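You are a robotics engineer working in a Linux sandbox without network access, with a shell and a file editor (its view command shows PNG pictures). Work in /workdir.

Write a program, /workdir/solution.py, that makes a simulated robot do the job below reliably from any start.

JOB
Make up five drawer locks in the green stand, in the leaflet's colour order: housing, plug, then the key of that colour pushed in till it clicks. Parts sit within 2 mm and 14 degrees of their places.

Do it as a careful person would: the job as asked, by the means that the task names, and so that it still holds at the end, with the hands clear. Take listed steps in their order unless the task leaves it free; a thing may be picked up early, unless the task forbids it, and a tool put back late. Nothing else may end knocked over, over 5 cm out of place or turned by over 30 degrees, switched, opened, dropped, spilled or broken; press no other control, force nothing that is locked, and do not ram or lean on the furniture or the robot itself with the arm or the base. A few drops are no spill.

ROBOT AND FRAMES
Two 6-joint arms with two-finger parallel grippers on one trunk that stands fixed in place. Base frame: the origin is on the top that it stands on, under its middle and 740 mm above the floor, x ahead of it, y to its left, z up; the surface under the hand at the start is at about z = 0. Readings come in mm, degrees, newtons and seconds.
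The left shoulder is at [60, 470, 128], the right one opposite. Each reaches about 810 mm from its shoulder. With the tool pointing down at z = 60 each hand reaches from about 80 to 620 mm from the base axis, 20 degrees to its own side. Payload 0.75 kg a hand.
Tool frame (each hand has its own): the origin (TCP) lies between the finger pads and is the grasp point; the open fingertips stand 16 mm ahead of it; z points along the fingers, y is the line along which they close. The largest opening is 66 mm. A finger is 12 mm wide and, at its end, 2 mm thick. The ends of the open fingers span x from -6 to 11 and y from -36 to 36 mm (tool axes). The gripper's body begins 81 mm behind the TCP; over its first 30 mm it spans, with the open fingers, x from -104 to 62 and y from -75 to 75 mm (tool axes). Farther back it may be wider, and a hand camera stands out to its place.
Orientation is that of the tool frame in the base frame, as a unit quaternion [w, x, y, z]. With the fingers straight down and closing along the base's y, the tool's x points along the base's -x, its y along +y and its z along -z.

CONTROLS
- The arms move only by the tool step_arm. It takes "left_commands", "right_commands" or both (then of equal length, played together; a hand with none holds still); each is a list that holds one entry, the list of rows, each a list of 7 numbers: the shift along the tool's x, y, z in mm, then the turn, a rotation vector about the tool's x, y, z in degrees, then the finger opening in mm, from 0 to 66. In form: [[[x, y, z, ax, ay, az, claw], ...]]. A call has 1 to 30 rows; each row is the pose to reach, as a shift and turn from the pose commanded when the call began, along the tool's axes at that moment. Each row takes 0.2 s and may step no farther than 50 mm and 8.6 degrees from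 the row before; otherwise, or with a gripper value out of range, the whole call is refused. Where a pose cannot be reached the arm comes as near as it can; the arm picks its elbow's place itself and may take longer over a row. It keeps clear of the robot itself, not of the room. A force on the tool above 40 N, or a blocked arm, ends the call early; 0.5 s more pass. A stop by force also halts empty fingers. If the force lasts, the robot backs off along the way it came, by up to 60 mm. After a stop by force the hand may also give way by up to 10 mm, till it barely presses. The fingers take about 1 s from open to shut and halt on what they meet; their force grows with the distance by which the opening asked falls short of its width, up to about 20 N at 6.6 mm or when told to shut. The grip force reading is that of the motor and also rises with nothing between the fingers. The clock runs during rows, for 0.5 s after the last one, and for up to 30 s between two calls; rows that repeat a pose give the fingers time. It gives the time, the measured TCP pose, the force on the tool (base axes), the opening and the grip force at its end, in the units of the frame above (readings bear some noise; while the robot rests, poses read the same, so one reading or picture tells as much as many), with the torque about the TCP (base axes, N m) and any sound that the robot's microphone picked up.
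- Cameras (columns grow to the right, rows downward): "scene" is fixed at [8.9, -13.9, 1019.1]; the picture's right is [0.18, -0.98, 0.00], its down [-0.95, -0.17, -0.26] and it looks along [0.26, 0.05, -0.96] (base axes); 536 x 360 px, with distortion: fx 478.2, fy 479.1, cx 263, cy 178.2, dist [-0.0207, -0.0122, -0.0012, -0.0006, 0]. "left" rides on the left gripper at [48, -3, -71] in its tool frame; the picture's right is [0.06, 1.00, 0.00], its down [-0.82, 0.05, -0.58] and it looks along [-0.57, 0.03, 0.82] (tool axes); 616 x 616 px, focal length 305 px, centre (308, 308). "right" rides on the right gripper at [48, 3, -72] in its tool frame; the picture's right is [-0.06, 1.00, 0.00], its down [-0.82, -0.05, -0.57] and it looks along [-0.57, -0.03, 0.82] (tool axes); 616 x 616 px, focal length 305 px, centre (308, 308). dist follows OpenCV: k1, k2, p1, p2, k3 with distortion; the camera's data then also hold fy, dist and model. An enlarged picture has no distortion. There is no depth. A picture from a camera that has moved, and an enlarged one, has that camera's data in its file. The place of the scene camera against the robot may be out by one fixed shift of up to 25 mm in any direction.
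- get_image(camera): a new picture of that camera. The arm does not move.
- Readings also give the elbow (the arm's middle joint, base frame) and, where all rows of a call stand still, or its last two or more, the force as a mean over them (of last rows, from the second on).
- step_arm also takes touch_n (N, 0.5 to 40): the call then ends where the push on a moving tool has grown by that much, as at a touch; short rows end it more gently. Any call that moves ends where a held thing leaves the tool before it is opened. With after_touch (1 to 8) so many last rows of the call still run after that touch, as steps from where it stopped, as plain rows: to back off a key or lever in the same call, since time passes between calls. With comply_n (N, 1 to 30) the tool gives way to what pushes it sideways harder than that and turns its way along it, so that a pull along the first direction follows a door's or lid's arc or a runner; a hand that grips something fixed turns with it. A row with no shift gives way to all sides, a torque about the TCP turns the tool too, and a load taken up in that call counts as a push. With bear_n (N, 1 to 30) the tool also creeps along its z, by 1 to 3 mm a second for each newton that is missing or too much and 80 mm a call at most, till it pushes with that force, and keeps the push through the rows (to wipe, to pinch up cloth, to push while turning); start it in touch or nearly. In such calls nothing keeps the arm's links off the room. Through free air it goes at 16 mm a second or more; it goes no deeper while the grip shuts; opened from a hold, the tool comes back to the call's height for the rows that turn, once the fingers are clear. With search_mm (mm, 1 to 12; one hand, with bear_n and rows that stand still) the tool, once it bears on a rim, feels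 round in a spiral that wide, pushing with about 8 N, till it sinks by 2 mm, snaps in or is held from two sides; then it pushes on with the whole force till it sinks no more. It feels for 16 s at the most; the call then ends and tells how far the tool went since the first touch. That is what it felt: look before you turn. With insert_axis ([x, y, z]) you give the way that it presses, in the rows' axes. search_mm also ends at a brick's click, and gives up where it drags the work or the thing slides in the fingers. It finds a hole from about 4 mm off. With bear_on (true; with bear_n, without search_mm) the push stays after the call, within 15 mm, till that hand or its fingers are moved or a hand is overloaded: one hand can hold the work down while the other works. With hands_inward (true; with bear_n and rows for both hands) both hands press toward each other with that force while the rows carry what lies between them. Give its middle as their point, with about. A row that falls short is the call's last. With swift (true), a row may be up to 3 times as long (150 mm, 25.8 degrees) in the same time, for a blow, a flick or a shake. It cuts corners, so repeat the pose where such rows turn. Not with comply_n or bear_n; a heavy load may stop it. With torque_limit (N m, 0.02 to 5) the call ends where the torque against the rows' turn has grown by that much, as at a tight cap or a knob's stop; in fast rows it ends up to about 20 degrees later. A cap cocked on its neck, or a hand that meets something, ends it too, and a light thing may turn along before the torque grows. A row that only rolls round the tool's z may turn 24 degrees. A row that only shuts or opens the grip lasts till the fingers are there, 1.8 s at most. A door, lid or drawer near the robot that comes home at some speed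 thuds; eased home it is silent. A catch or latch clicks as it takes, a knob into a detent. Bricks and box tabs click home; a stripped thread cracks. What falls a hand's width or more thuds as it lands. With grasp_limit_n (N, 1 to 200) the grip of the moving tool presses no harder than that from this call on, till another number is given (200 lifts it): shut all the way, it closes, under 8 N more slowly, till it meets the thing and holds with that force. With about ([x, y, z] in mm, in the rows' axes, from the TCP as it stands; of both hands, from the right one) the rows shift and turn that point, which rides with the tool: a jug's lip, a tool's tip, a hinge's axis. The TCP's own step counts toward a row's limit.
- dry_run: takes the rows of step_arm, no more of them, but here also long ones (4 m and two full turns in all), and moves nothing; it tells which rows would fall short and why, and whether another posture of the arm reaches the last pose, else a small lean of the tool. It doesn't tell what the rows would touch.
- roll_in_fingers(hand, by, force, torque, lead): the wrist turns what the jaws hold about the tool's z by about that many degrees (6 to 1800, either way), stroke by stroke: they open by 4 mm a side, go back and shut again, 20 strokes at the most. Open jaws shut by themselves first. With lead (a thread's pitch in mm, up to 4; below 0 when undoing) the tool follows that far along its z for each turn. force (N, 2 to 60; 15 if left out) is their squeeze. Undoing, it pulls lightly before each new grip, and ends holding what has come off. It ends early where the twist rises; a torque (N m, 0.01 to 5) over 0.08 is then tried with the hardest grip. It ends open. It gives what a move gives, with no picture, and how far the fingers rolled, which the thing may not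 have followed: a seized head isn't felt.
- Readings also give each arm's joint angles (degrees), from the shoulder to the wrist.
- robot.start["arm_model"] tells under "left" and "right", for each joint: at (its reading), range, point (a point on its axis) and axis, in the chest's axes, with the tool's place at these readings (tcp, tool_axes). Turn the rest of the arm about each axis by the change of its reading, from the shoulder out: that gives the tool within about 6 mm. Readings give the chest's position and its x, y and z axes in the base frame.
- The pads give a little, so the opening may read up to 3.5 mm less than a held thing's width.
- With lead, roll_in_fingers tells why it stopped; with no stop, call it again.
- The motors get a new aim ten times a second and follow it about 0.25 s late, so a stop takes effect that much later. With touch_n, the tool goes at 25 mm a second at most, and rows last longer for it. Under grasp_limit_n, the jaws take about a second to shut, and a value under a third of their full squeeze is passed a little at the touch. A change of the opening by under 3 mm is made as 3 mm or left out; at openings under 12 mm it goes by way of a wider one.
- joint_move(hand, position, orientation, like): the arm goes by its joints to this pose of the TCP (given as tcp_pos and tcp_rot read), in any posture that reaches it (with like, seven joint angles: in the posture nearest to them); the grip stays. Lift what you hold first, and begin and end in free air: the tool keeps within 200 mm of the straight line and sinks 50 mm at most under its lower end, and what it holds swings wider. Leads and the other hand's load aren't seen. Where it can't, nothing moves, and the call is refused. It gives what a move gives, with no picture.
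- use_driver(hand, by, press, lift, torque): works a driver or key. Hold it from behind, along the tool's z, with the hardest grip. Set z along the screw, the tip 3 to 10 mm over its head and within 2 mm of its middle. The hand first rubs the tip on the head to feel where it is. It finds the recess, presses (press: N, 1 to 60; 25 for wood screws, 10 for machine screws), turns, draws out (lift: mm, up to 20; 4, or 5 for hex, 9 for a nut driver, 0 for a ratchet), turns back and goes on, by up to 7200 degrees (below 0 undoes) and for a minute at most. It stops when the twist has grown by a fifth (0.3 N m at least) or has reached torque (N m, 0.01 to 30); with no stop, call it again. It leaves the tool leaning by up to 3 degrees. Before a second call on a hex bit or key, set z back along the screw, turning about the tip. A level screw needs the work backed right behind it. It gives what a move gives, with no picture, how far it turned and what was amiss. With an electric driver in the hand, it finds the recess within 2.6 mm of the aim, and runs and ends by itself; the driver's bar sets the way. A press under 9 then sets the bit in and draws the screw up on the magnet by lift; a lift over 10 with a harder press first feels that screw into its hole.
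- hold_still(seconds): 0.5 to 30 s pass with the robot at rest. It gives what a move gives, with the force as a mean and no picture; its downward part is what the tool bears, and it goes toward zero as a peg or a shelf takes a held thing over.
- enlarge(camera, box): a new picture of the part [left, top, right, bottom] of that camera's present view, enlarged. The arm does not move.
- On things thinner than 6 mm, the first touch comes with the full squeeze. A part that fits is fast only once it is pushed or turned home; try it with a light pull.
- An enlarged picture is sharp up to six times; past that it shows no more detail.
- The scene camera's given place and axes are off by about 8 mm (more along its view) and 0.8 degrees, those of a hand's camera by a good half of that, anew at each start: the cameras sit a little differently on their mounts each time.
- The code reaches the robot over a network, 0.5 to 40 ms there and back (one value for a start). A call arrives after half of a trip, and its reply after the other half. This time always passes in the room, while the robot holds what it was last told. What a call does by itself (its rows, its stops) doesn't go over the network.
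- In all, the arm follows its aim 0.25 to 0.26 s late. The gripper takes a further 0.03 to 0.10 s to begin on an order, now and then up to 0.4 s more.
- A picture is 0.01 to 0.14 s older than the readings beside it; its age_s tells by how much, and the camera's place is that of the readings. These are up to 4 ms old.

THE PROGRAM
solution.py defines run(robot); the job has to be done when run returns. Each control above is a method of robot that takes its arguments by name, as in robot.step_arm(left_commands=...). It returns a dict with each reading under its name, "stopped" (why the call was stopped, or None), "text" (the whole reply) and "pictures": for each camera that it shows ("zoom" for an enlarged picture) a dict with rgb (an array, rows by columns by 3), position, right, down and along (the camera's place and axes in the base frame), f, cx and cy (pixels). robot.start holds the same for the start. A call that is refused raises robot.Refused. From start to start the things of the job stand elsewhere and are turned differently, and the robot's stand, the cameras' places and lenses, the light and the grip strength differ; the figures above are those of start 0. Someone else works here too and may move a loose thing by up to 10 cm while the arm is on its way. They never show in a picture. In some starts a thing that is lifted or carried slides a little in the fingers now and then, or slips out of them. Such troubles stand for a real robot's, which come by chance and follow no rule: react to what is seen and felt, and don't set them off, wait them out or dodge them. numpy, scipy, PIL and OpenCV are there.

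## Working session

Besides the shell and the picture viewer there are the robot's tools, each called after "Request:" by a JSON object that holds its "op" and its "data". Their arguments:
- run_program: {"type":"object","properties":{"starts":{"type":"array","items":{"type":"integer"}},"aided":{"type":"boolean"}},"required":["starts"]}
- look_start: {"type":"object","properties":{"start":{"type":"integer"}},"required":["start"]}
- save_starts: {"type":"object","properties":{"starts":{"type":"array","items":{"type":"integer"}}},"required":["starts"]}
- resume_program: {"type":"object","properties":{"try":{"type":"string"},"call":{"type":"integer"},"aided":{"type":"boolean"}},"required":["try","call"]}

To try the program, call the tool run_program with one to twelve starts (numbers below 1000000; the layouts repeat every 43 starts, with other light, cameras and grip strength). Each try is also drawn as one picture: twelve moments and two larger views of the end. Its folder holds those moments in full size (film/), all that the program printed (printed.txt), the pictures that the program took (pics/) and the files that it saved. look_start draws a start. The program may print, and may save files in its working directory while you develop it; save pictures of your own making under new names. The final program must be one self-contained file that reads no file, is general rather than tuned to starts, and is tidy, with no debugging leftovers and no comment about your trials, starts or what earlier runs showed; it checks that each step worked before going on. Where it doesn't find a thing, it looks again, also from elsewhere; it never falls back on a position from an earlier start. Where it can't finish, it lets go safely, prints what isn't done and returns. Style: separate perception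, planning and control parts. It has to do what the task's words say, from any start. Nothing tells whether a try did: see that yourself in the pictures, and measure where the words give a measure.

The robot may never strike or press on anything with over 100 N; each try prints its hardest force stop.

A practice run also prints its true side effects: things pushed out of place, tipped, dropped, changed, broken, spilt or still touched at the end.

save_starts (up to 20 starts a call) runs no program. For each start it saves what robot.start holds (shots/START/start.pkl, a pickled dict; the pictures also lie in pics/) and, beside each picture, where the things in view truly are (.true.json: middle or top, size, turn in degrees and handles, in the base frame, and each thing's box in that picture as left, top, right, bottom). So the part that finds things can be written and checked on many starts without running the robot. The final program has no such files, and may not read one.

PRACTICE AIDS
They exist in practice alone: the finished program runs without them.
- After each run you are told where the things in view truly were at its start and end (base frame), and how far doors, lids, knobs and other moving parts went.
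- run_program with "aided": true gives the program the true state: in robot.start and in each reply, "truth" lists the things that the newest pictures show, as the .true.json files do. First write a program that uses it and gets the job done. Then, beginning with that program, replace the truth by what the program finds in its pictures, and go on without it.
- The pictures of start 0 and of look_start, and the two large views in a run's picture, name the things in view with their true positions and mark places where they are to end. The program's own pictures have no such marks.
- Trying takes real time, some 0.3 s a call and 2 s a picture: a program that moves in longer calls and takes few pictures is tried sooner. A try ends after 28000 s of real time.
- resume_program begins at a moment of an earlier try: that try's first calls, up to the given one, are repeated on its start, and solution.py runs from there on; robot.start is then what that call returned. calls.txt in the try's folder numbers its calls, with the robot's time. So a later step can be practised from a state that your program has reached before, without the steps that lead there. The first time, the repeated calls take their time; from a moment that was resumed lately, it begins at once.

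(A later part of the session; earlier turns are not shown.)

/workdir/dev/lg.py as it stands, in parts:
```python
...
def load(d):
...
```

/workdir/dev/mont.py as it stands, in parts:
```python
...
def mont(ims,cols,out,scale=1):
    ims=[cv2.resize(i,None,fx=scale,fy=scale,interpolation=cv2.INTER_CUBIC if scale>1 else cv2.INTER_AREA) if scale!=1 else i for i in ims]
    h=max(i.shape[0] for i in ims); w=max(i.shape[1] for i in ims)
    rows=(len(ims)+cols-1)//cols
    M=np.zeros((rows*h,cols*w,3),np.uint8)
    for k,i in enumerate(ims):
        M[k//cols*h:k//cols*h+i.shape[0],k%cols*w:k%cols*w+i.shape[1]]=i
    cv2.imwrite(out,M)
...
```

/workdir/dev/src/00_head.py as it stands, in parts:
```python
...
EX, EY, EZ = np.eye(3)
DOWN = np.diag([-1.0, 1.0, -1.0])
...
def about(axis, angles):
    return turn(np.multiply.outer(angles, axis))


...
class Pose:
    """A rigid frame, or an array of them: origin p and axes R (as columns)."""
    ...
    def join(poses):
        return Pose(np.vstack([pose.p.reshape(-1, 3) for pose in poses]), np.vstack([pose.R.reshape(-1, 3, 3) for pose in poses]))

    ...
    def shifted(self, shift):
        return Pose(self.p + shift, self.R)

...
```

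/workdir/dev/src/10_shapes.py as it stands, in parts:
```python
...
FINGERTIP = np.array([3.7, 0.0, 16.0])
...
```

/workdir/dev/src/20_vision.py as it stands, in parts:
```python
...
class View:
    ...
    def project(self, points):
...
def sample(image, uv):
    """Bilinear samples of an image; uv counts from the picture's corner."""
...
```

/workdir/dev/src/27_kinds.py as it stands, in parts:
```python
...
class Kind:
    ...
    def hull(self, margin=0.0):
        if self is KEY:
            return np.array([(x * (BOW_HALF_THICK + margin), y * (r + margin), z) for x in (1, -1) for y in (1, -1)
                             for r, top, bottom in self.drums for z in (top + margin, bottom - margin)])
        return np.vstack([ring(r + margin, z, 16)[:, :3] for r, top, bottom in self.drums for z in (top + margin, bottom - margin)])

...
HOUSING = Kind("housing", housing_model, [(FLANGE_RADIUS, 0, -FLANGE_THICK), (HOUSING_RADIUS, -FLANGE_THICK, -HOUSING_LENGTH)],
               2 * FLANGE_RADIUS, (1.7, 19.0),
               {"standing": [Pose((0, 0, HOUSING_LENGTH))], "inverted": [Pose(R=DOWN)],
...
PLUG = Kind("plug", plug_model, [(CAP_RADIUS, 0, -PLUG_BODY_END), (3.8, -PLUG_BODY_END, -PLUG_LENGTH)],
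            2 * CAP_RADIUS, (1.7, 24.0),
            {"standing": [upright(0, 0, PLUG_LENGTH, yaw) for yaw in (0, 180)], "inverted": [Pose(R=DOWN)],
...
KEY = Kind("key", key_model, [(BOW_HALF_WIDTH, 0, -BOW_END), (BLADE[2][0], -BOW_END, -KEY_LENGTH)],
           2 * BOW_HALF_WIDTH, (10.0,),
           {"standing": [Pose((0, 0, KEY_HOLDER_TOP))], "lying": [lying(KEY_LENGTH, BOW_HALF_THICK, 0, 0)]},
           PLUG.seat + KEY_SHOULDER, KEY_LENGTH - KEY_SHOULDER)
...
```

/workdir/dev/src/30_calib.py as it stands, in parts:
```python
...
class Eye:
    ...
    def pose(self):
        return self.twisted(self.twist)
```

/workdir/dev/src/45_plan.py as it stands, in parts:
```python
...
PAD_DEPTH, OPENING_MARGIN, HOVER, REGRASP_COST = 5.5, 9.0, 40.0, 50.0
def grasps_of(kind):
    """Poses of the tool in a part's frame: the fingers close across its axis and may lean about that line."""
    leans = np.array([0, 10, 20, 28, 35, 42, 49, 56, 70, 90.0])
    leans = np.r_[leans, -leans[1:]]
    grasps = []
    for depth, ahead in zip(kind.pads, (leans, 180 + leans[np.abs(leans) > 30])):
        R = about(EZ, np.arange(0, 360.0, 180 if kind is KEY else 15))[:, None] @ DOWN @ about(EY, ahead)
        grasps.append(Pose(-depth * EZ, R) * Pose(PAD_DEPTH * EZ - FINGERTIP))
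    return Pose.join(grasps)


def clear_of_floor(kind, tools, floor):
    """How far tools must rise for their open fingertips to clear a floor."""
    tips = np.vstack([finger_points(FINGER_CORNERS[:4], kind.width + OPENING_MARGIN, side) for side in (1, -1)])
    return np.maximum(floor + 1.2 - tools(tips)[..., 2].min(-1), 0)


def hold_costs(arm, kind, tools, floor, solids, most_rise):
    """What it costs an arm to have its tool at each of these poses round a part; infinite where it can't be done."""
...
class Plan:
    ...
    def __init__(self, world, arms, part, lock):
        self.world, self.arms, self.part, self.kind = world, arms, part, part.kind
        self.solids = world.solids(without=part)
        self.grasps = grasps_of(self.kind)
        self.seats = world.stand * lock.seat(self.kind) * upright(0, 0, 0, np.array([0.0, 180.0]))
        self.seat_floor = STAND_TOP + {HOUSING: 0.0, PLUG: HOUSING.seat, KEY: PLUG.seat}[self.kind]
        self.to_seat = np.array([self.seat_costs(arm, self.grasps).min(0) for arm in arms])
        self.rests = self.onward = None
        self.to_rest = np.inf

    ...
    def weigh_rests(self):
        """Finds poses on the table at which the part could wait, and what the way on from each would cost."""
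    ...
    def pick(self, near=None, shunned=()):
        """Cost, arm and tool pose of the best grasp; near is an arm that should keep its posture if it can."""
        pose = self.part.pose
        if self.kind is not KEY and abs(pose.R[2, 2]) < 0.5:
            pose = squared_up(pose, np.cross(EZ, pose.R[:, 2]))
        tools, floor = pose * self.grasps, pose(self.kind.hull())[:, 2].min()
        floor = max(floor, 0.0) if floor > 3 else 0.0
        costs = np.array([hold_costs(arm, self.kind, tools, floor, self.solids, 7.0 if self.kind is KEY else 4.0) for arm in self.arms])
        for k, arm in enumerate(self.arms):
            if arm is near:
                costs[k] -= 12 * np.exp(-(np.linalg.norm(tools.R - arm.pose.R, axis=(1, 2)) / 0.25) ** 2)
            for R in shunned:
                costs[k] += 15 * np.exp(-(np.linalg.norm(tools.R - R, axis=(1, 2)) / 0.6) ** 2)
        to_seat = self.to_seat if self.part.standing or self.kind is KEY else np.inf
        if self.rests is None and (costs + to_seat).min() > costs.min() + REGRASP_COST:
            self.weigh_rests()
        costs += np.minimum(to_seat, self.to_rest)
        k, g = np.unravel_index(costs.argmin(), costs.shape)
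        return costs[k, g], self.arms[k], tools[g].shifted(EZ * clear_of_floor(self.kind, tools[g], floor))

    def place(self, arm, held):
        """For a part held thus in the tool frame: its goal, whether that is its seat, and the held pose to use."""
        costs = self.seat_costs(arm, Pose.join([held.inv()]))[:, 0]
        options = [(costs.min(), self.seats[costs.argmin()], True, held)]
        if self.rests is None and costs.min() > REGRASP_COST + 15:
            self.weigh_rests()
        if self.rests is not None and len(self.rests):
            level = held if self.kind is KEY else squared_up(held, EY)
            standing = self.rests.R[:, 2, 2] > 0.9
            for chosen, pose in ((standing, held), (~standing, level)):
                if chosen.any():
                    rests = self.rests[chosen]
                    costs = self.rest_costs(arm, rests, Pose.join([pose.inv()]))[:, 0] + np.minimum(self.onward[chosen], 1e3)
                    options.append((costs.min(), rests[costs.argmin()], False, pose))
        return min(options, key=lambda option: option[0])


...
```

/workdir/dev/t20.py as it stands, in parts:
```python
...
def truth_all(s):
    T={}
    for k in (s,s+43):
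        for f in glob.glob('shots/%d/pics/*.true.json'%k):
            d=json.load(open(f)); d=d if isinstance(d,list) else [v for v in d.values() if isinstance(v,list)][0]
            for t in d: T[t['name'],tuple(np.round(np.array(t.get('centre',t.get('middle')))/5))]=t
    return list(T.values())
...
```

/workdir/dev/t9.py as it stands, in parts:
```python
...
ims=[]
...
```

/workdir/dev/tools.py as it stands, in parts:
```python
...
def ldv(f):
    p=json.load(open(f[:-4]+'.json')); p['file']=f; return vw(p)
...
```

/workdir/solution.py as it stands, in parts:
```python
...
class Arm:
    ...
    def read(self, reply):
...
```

```bash
cd /workdir; cat > dev/t21.py <<'E'
from t20 import *
S=pickle.load(open('dev/stands.pkl','rb')); ims=[]
for s,c in ((10,(343,21)),(22,(293,107)),(23,(274,79)),(29,(369,26)),(30,(226,109)),(8,(265,-37))):
    print(s,S[s],[(t['name'],t['centre'],t['yaw'],t['tilt']) for t in truth_all(s) if np.hypot(t['centre'][0]-c[0],t['centre'][1]-c[1])<(30 if 'key' not in t['name'] else 0)])
    for cam in ('scene','left'):
        v=ldv('shots/%d/pics/000_%s.png'%(s,cam)); a,b=np.meshgrid(np.arange(100,-100,-.7),np.arange(100,-100,-.7))
        ims.append(sample(v.rgb,v.project(np.c_[b.ravel()+c[0],a.ravel()+c[1],0*a.ravel()+20])).reshape(*a.shape,3)[:,:,::-1].copy())
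mont(ims[::2]+ims[1::2],6,'view/m1.png',1)
E
python3 dev/t21.py
```

```text
10 (array([315.2 ,  61.94,  44.  ]), -89.58820299650088) [('red-capped plug', [343.0, 21.0, 17.0], 141.0, 0)]
22 (array([265.96,  69.55,  44.  ]), -88.80988325052222) [('yellow-capped plug', [293.0, 107.0, 17.0], -24.0, 0)]
23 (array([315.63, -84.32,  44.  ]), -89.5177999321149) [('drawer lock housing', [274.0, 79.0, 10.0], 83.0, 82)]
29 (array([380.32, 131.92,  44.  ]), -86.05744594205778) [('yellow-capped plug', [369.0, 26.0, 17.0], 32.0, 0)]
30 (array([261.87, -32.5 ,  44.  ]), -90.73767904880722) [('blue-capped plug', [226.0, 109.0, 7.0], -100.0, 90)]
8 (array([312.75, -78.95,  44.  ]), -90.58317049528341) [('blue-capped plug', [265.0, -37.0, 7.0], -74.0, 90)]
```

View /workdir/view/m1.png

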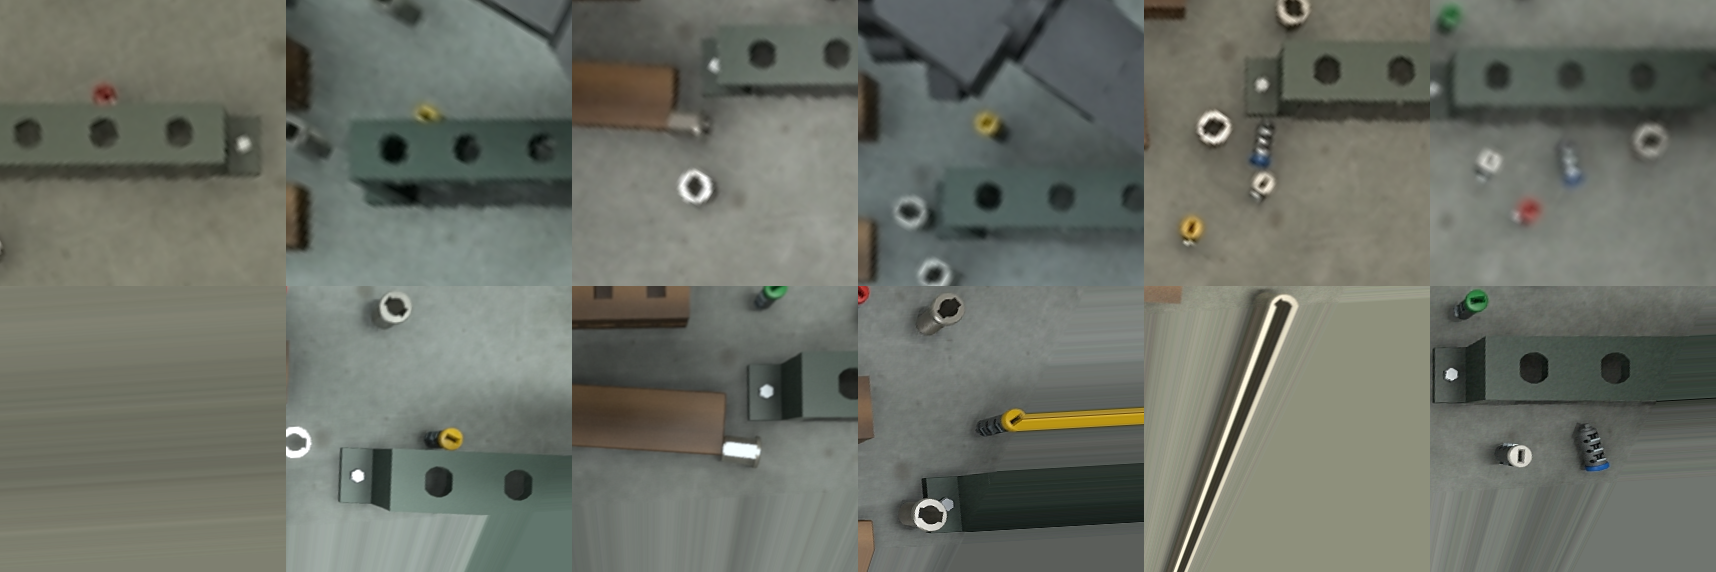

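```bash
cd /workdir; python3 - <<'E'
import pickle,numpy as np
S=pickle.load(open('dev/stands.pkl','rb')); S[29]=(np.array([315,-82,44.]),-90); pickle.dump(S,open('dev/stands.pkl','wb'))
p='dev/src/45_plan.py'; s=open(p).read()
a=s.index("    leans = np.array([0, 10"); b=s.index("def clear_of_floor")
s=s[:a]+'''    leans = ([0, 10, 20, 28, 35, 42, 49, 56, 70, 90], [75, 90, 105], [90, 110, 124, 131, 138, 145])
    grasps = []
    for depth, lean in zip(kind.pads, leans):
        R = about(EZ, np.arange(0, 360.0, 180 if kind is KEY else 15))[:, None] @ DOWN @ about(EY, np.union1d(lean, np.negative(lean)))
        grasps.append(Pose(-depth * EZ, R) * Pose(PAD_DEPTH * EZ - FINGERTIP))
    return Pose.join(grasps)


'''+s[b:]
a=s.index("        tools, floor = pose * self.grasps"); b=s.index("    def place(")
s=s[:a]+'''        aside = np.array([0.0, -2.7, 2.7])[:, None]
        tools, floor = pose * self.grasps * Pose(aside[..., None] * EX), pose(self.kind.hull())[:, 2].min()
        floor = floor if floor > 3 else 0.0
        costs = np.array([hold_costs(arm, self.kind, tools, floor, self.solids, 7.0 if self.kind is KEY else 4.0) for arm in self.arms])
        costs += 4 * np.abs(aside)
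        for k, arm in enumerate(self.arms):
            if arm is near:
                costs[k] -= 12 * np.exp(-(np.linalg.norm(tools.R - arm.pose.R, axis=(-2, -1)) / 0.25) ** 2)
            for R in shunned:
                costs[k] += 15 * np.exp(-(np.linalg.norm(tools.R - R, axis=(-2, -1)) / 0.6) ** 2)
        to_seat = (self.to_seat if self.part.standing or self.kind is KEY else self.to_seat + np.inf)[:, None]
        if self.rests is None and (costs + to_seat).min() > costs.min() + REGRASP_COST:
            self.weigh_rests()
        costs += to_seat if self.rests is None else np.minimum(to_seat, self.to_rest[:, None])
        k, *best = np.unravel_index(costs.argmin(), costs.shape)
        tool = tools[tuple(best)]
        return costs.min(), self.arms[k], tool.shifted(EZ * clear_of_floor(self.kind, tool, floor))

'''+s[b:]
s=s.replace("self.rests = self.onward = None\n        self.to_rest = np.inf","self.rests = self.onward = self.to_rest = None")
open(p,'w').write(s)
p='dev/src/27_kinds.py'; s=open(p).read()
s=s.replace("(1.7, 19.0)","(1.7, 12.0, 19.0)").replace("(1.7, 24.0)","(1.7, 14.0, 24.0)")
open(p,'w').write(s)
E
export OMP_NUM_THREADS=1 OPENBLAS_NUM_THREADS=1; (python3 dev/t20.py "[10,22,23,29,30,8]" > /tmp/a.txt 2>&1 & python3 dev/t20.py "[2,4,5,6,7,8,17,19,23,24,25,26,30,31,34,37]" 180 > /tmp/b.txt 2>&1; wait); cat /tmp/a.txt /tmp/b.txt
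```

```text
10  l0 l0 l0 l0 l0 | l0 l0 l0 l10(95) l0 | l35 r28 r10 r0 r0 | 2s
22  l0 l0 l0 l0 l0 | l10 l0 l0 l0 l28(115) | r35 r20 r10 r0 r0 | 3s
23  _l48(186)>l0 r0 r20 r0 r0 | l0 l0 l20 l28 l0(88)>r0 | r0 r0 r0 r0 r0 | 12s
29  l0 l0 r10 r0 r28 | r0 l0 r10 l28 r10 | r0 r0 r0 r0 r0 | 6s
30  l0 l0 l0 l10 r0 | l0 XXX l0 l10 r20 | r10 r0 r0 r0 r0 | 5s
8  l0 l0 l20 r0 r20 | l0 _l15(252)>_r38>r0 r0 r0 l35(87) | r0 r0 r0 r0 r0 | 13s
2  l0 l0 r0 r0 r10 | l0 l0 l20 r0 _l3(220)>_r38>r0 | r0 r0 r0 r0 r0 | 9s
4  l0 l0 l0 l0 r0 | l10 r0 _l38(131)>l0 r0 r0 | r0 r0 r0 r0 r0 | 5s
5  l0 l0 l0 l0 _l33(125)>r0 | l0 l0 r20 r0 r0 | r0 r0 r0 r0 r0 | 6s
6  l0 _l40(123)>l0 l0 l0 r0 | l0 l0 _l40(156)>l0 l0 l0 | r20 r10 r0 r0 r0 | 8s
7  l0 l0 _l26(166)>l0 l0 l20 | l0 l0 l0 r0 l20 | r28 r10 r0 r0 r0 | 9s
8  l0 l0 l20 r0 r20 | l0 _l15(255)>_l45>r0 r0 r0 l35(87) | r0 r0 r0 r0 r0 | 11s
17  l0 _l40(137)>l0 r0 r10 r28(81) | l0 l0 l10 r0 _l45(131)>r0 | r0 r0 r0 r0 r0 | 12s
19  l0 l0 l20 l28 _l40(118)>r0 | l0 l0 r20 r10 r0 | r0 r0 r0 r0 r0 | 10s
23  l0 _r7(198)>_l40>r0 r20 r0 r0 | l0 l0 l20 l28 l0(88)>r0 | r0 r0 r0 r0 r0 | 10s
24  _l29(149)>r0 l0 r0 r0 r0 | r0 l0 r20 r10 l0(96)>r0 | r0 r0 r0 r0 r0 | 6s
25  l0 l0 r10 r28(78) r0 | l0 l0 l20 l28 _l3(213)>_r45>r0 | r0 r0 r0 r0 r0 | 10s
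26  l0 _l40(115)>r0 r0 r0 r0 | l0 l0 r10 r20 l0(88)>r0 | r0 r0 r0 r0 r0 | 6s
30  l0 l0 l0 l10 r0 | l0 _l47(198)>l0 l0 l10 r20 | r10 r0 r0 r0 r0 | 6s
31  l0 l0 l0 l0 l10 | _l38(131)>l0 l0 _l3(228)>_l45>l0 l0 l10 | r20 r0 r0 r0 r0 | 8s
34  l0 l0 l0 r0 r0 | l0 l0 l0 _l38(130)>r0 r0 | r10 r0 r0 r0 r0 | 3s
37  l0 l0 _l42(139)>l0 r0 l10 | l0 l0 r0 l0 l10 | r20 r10 r0 r0 r0 | 5s
```

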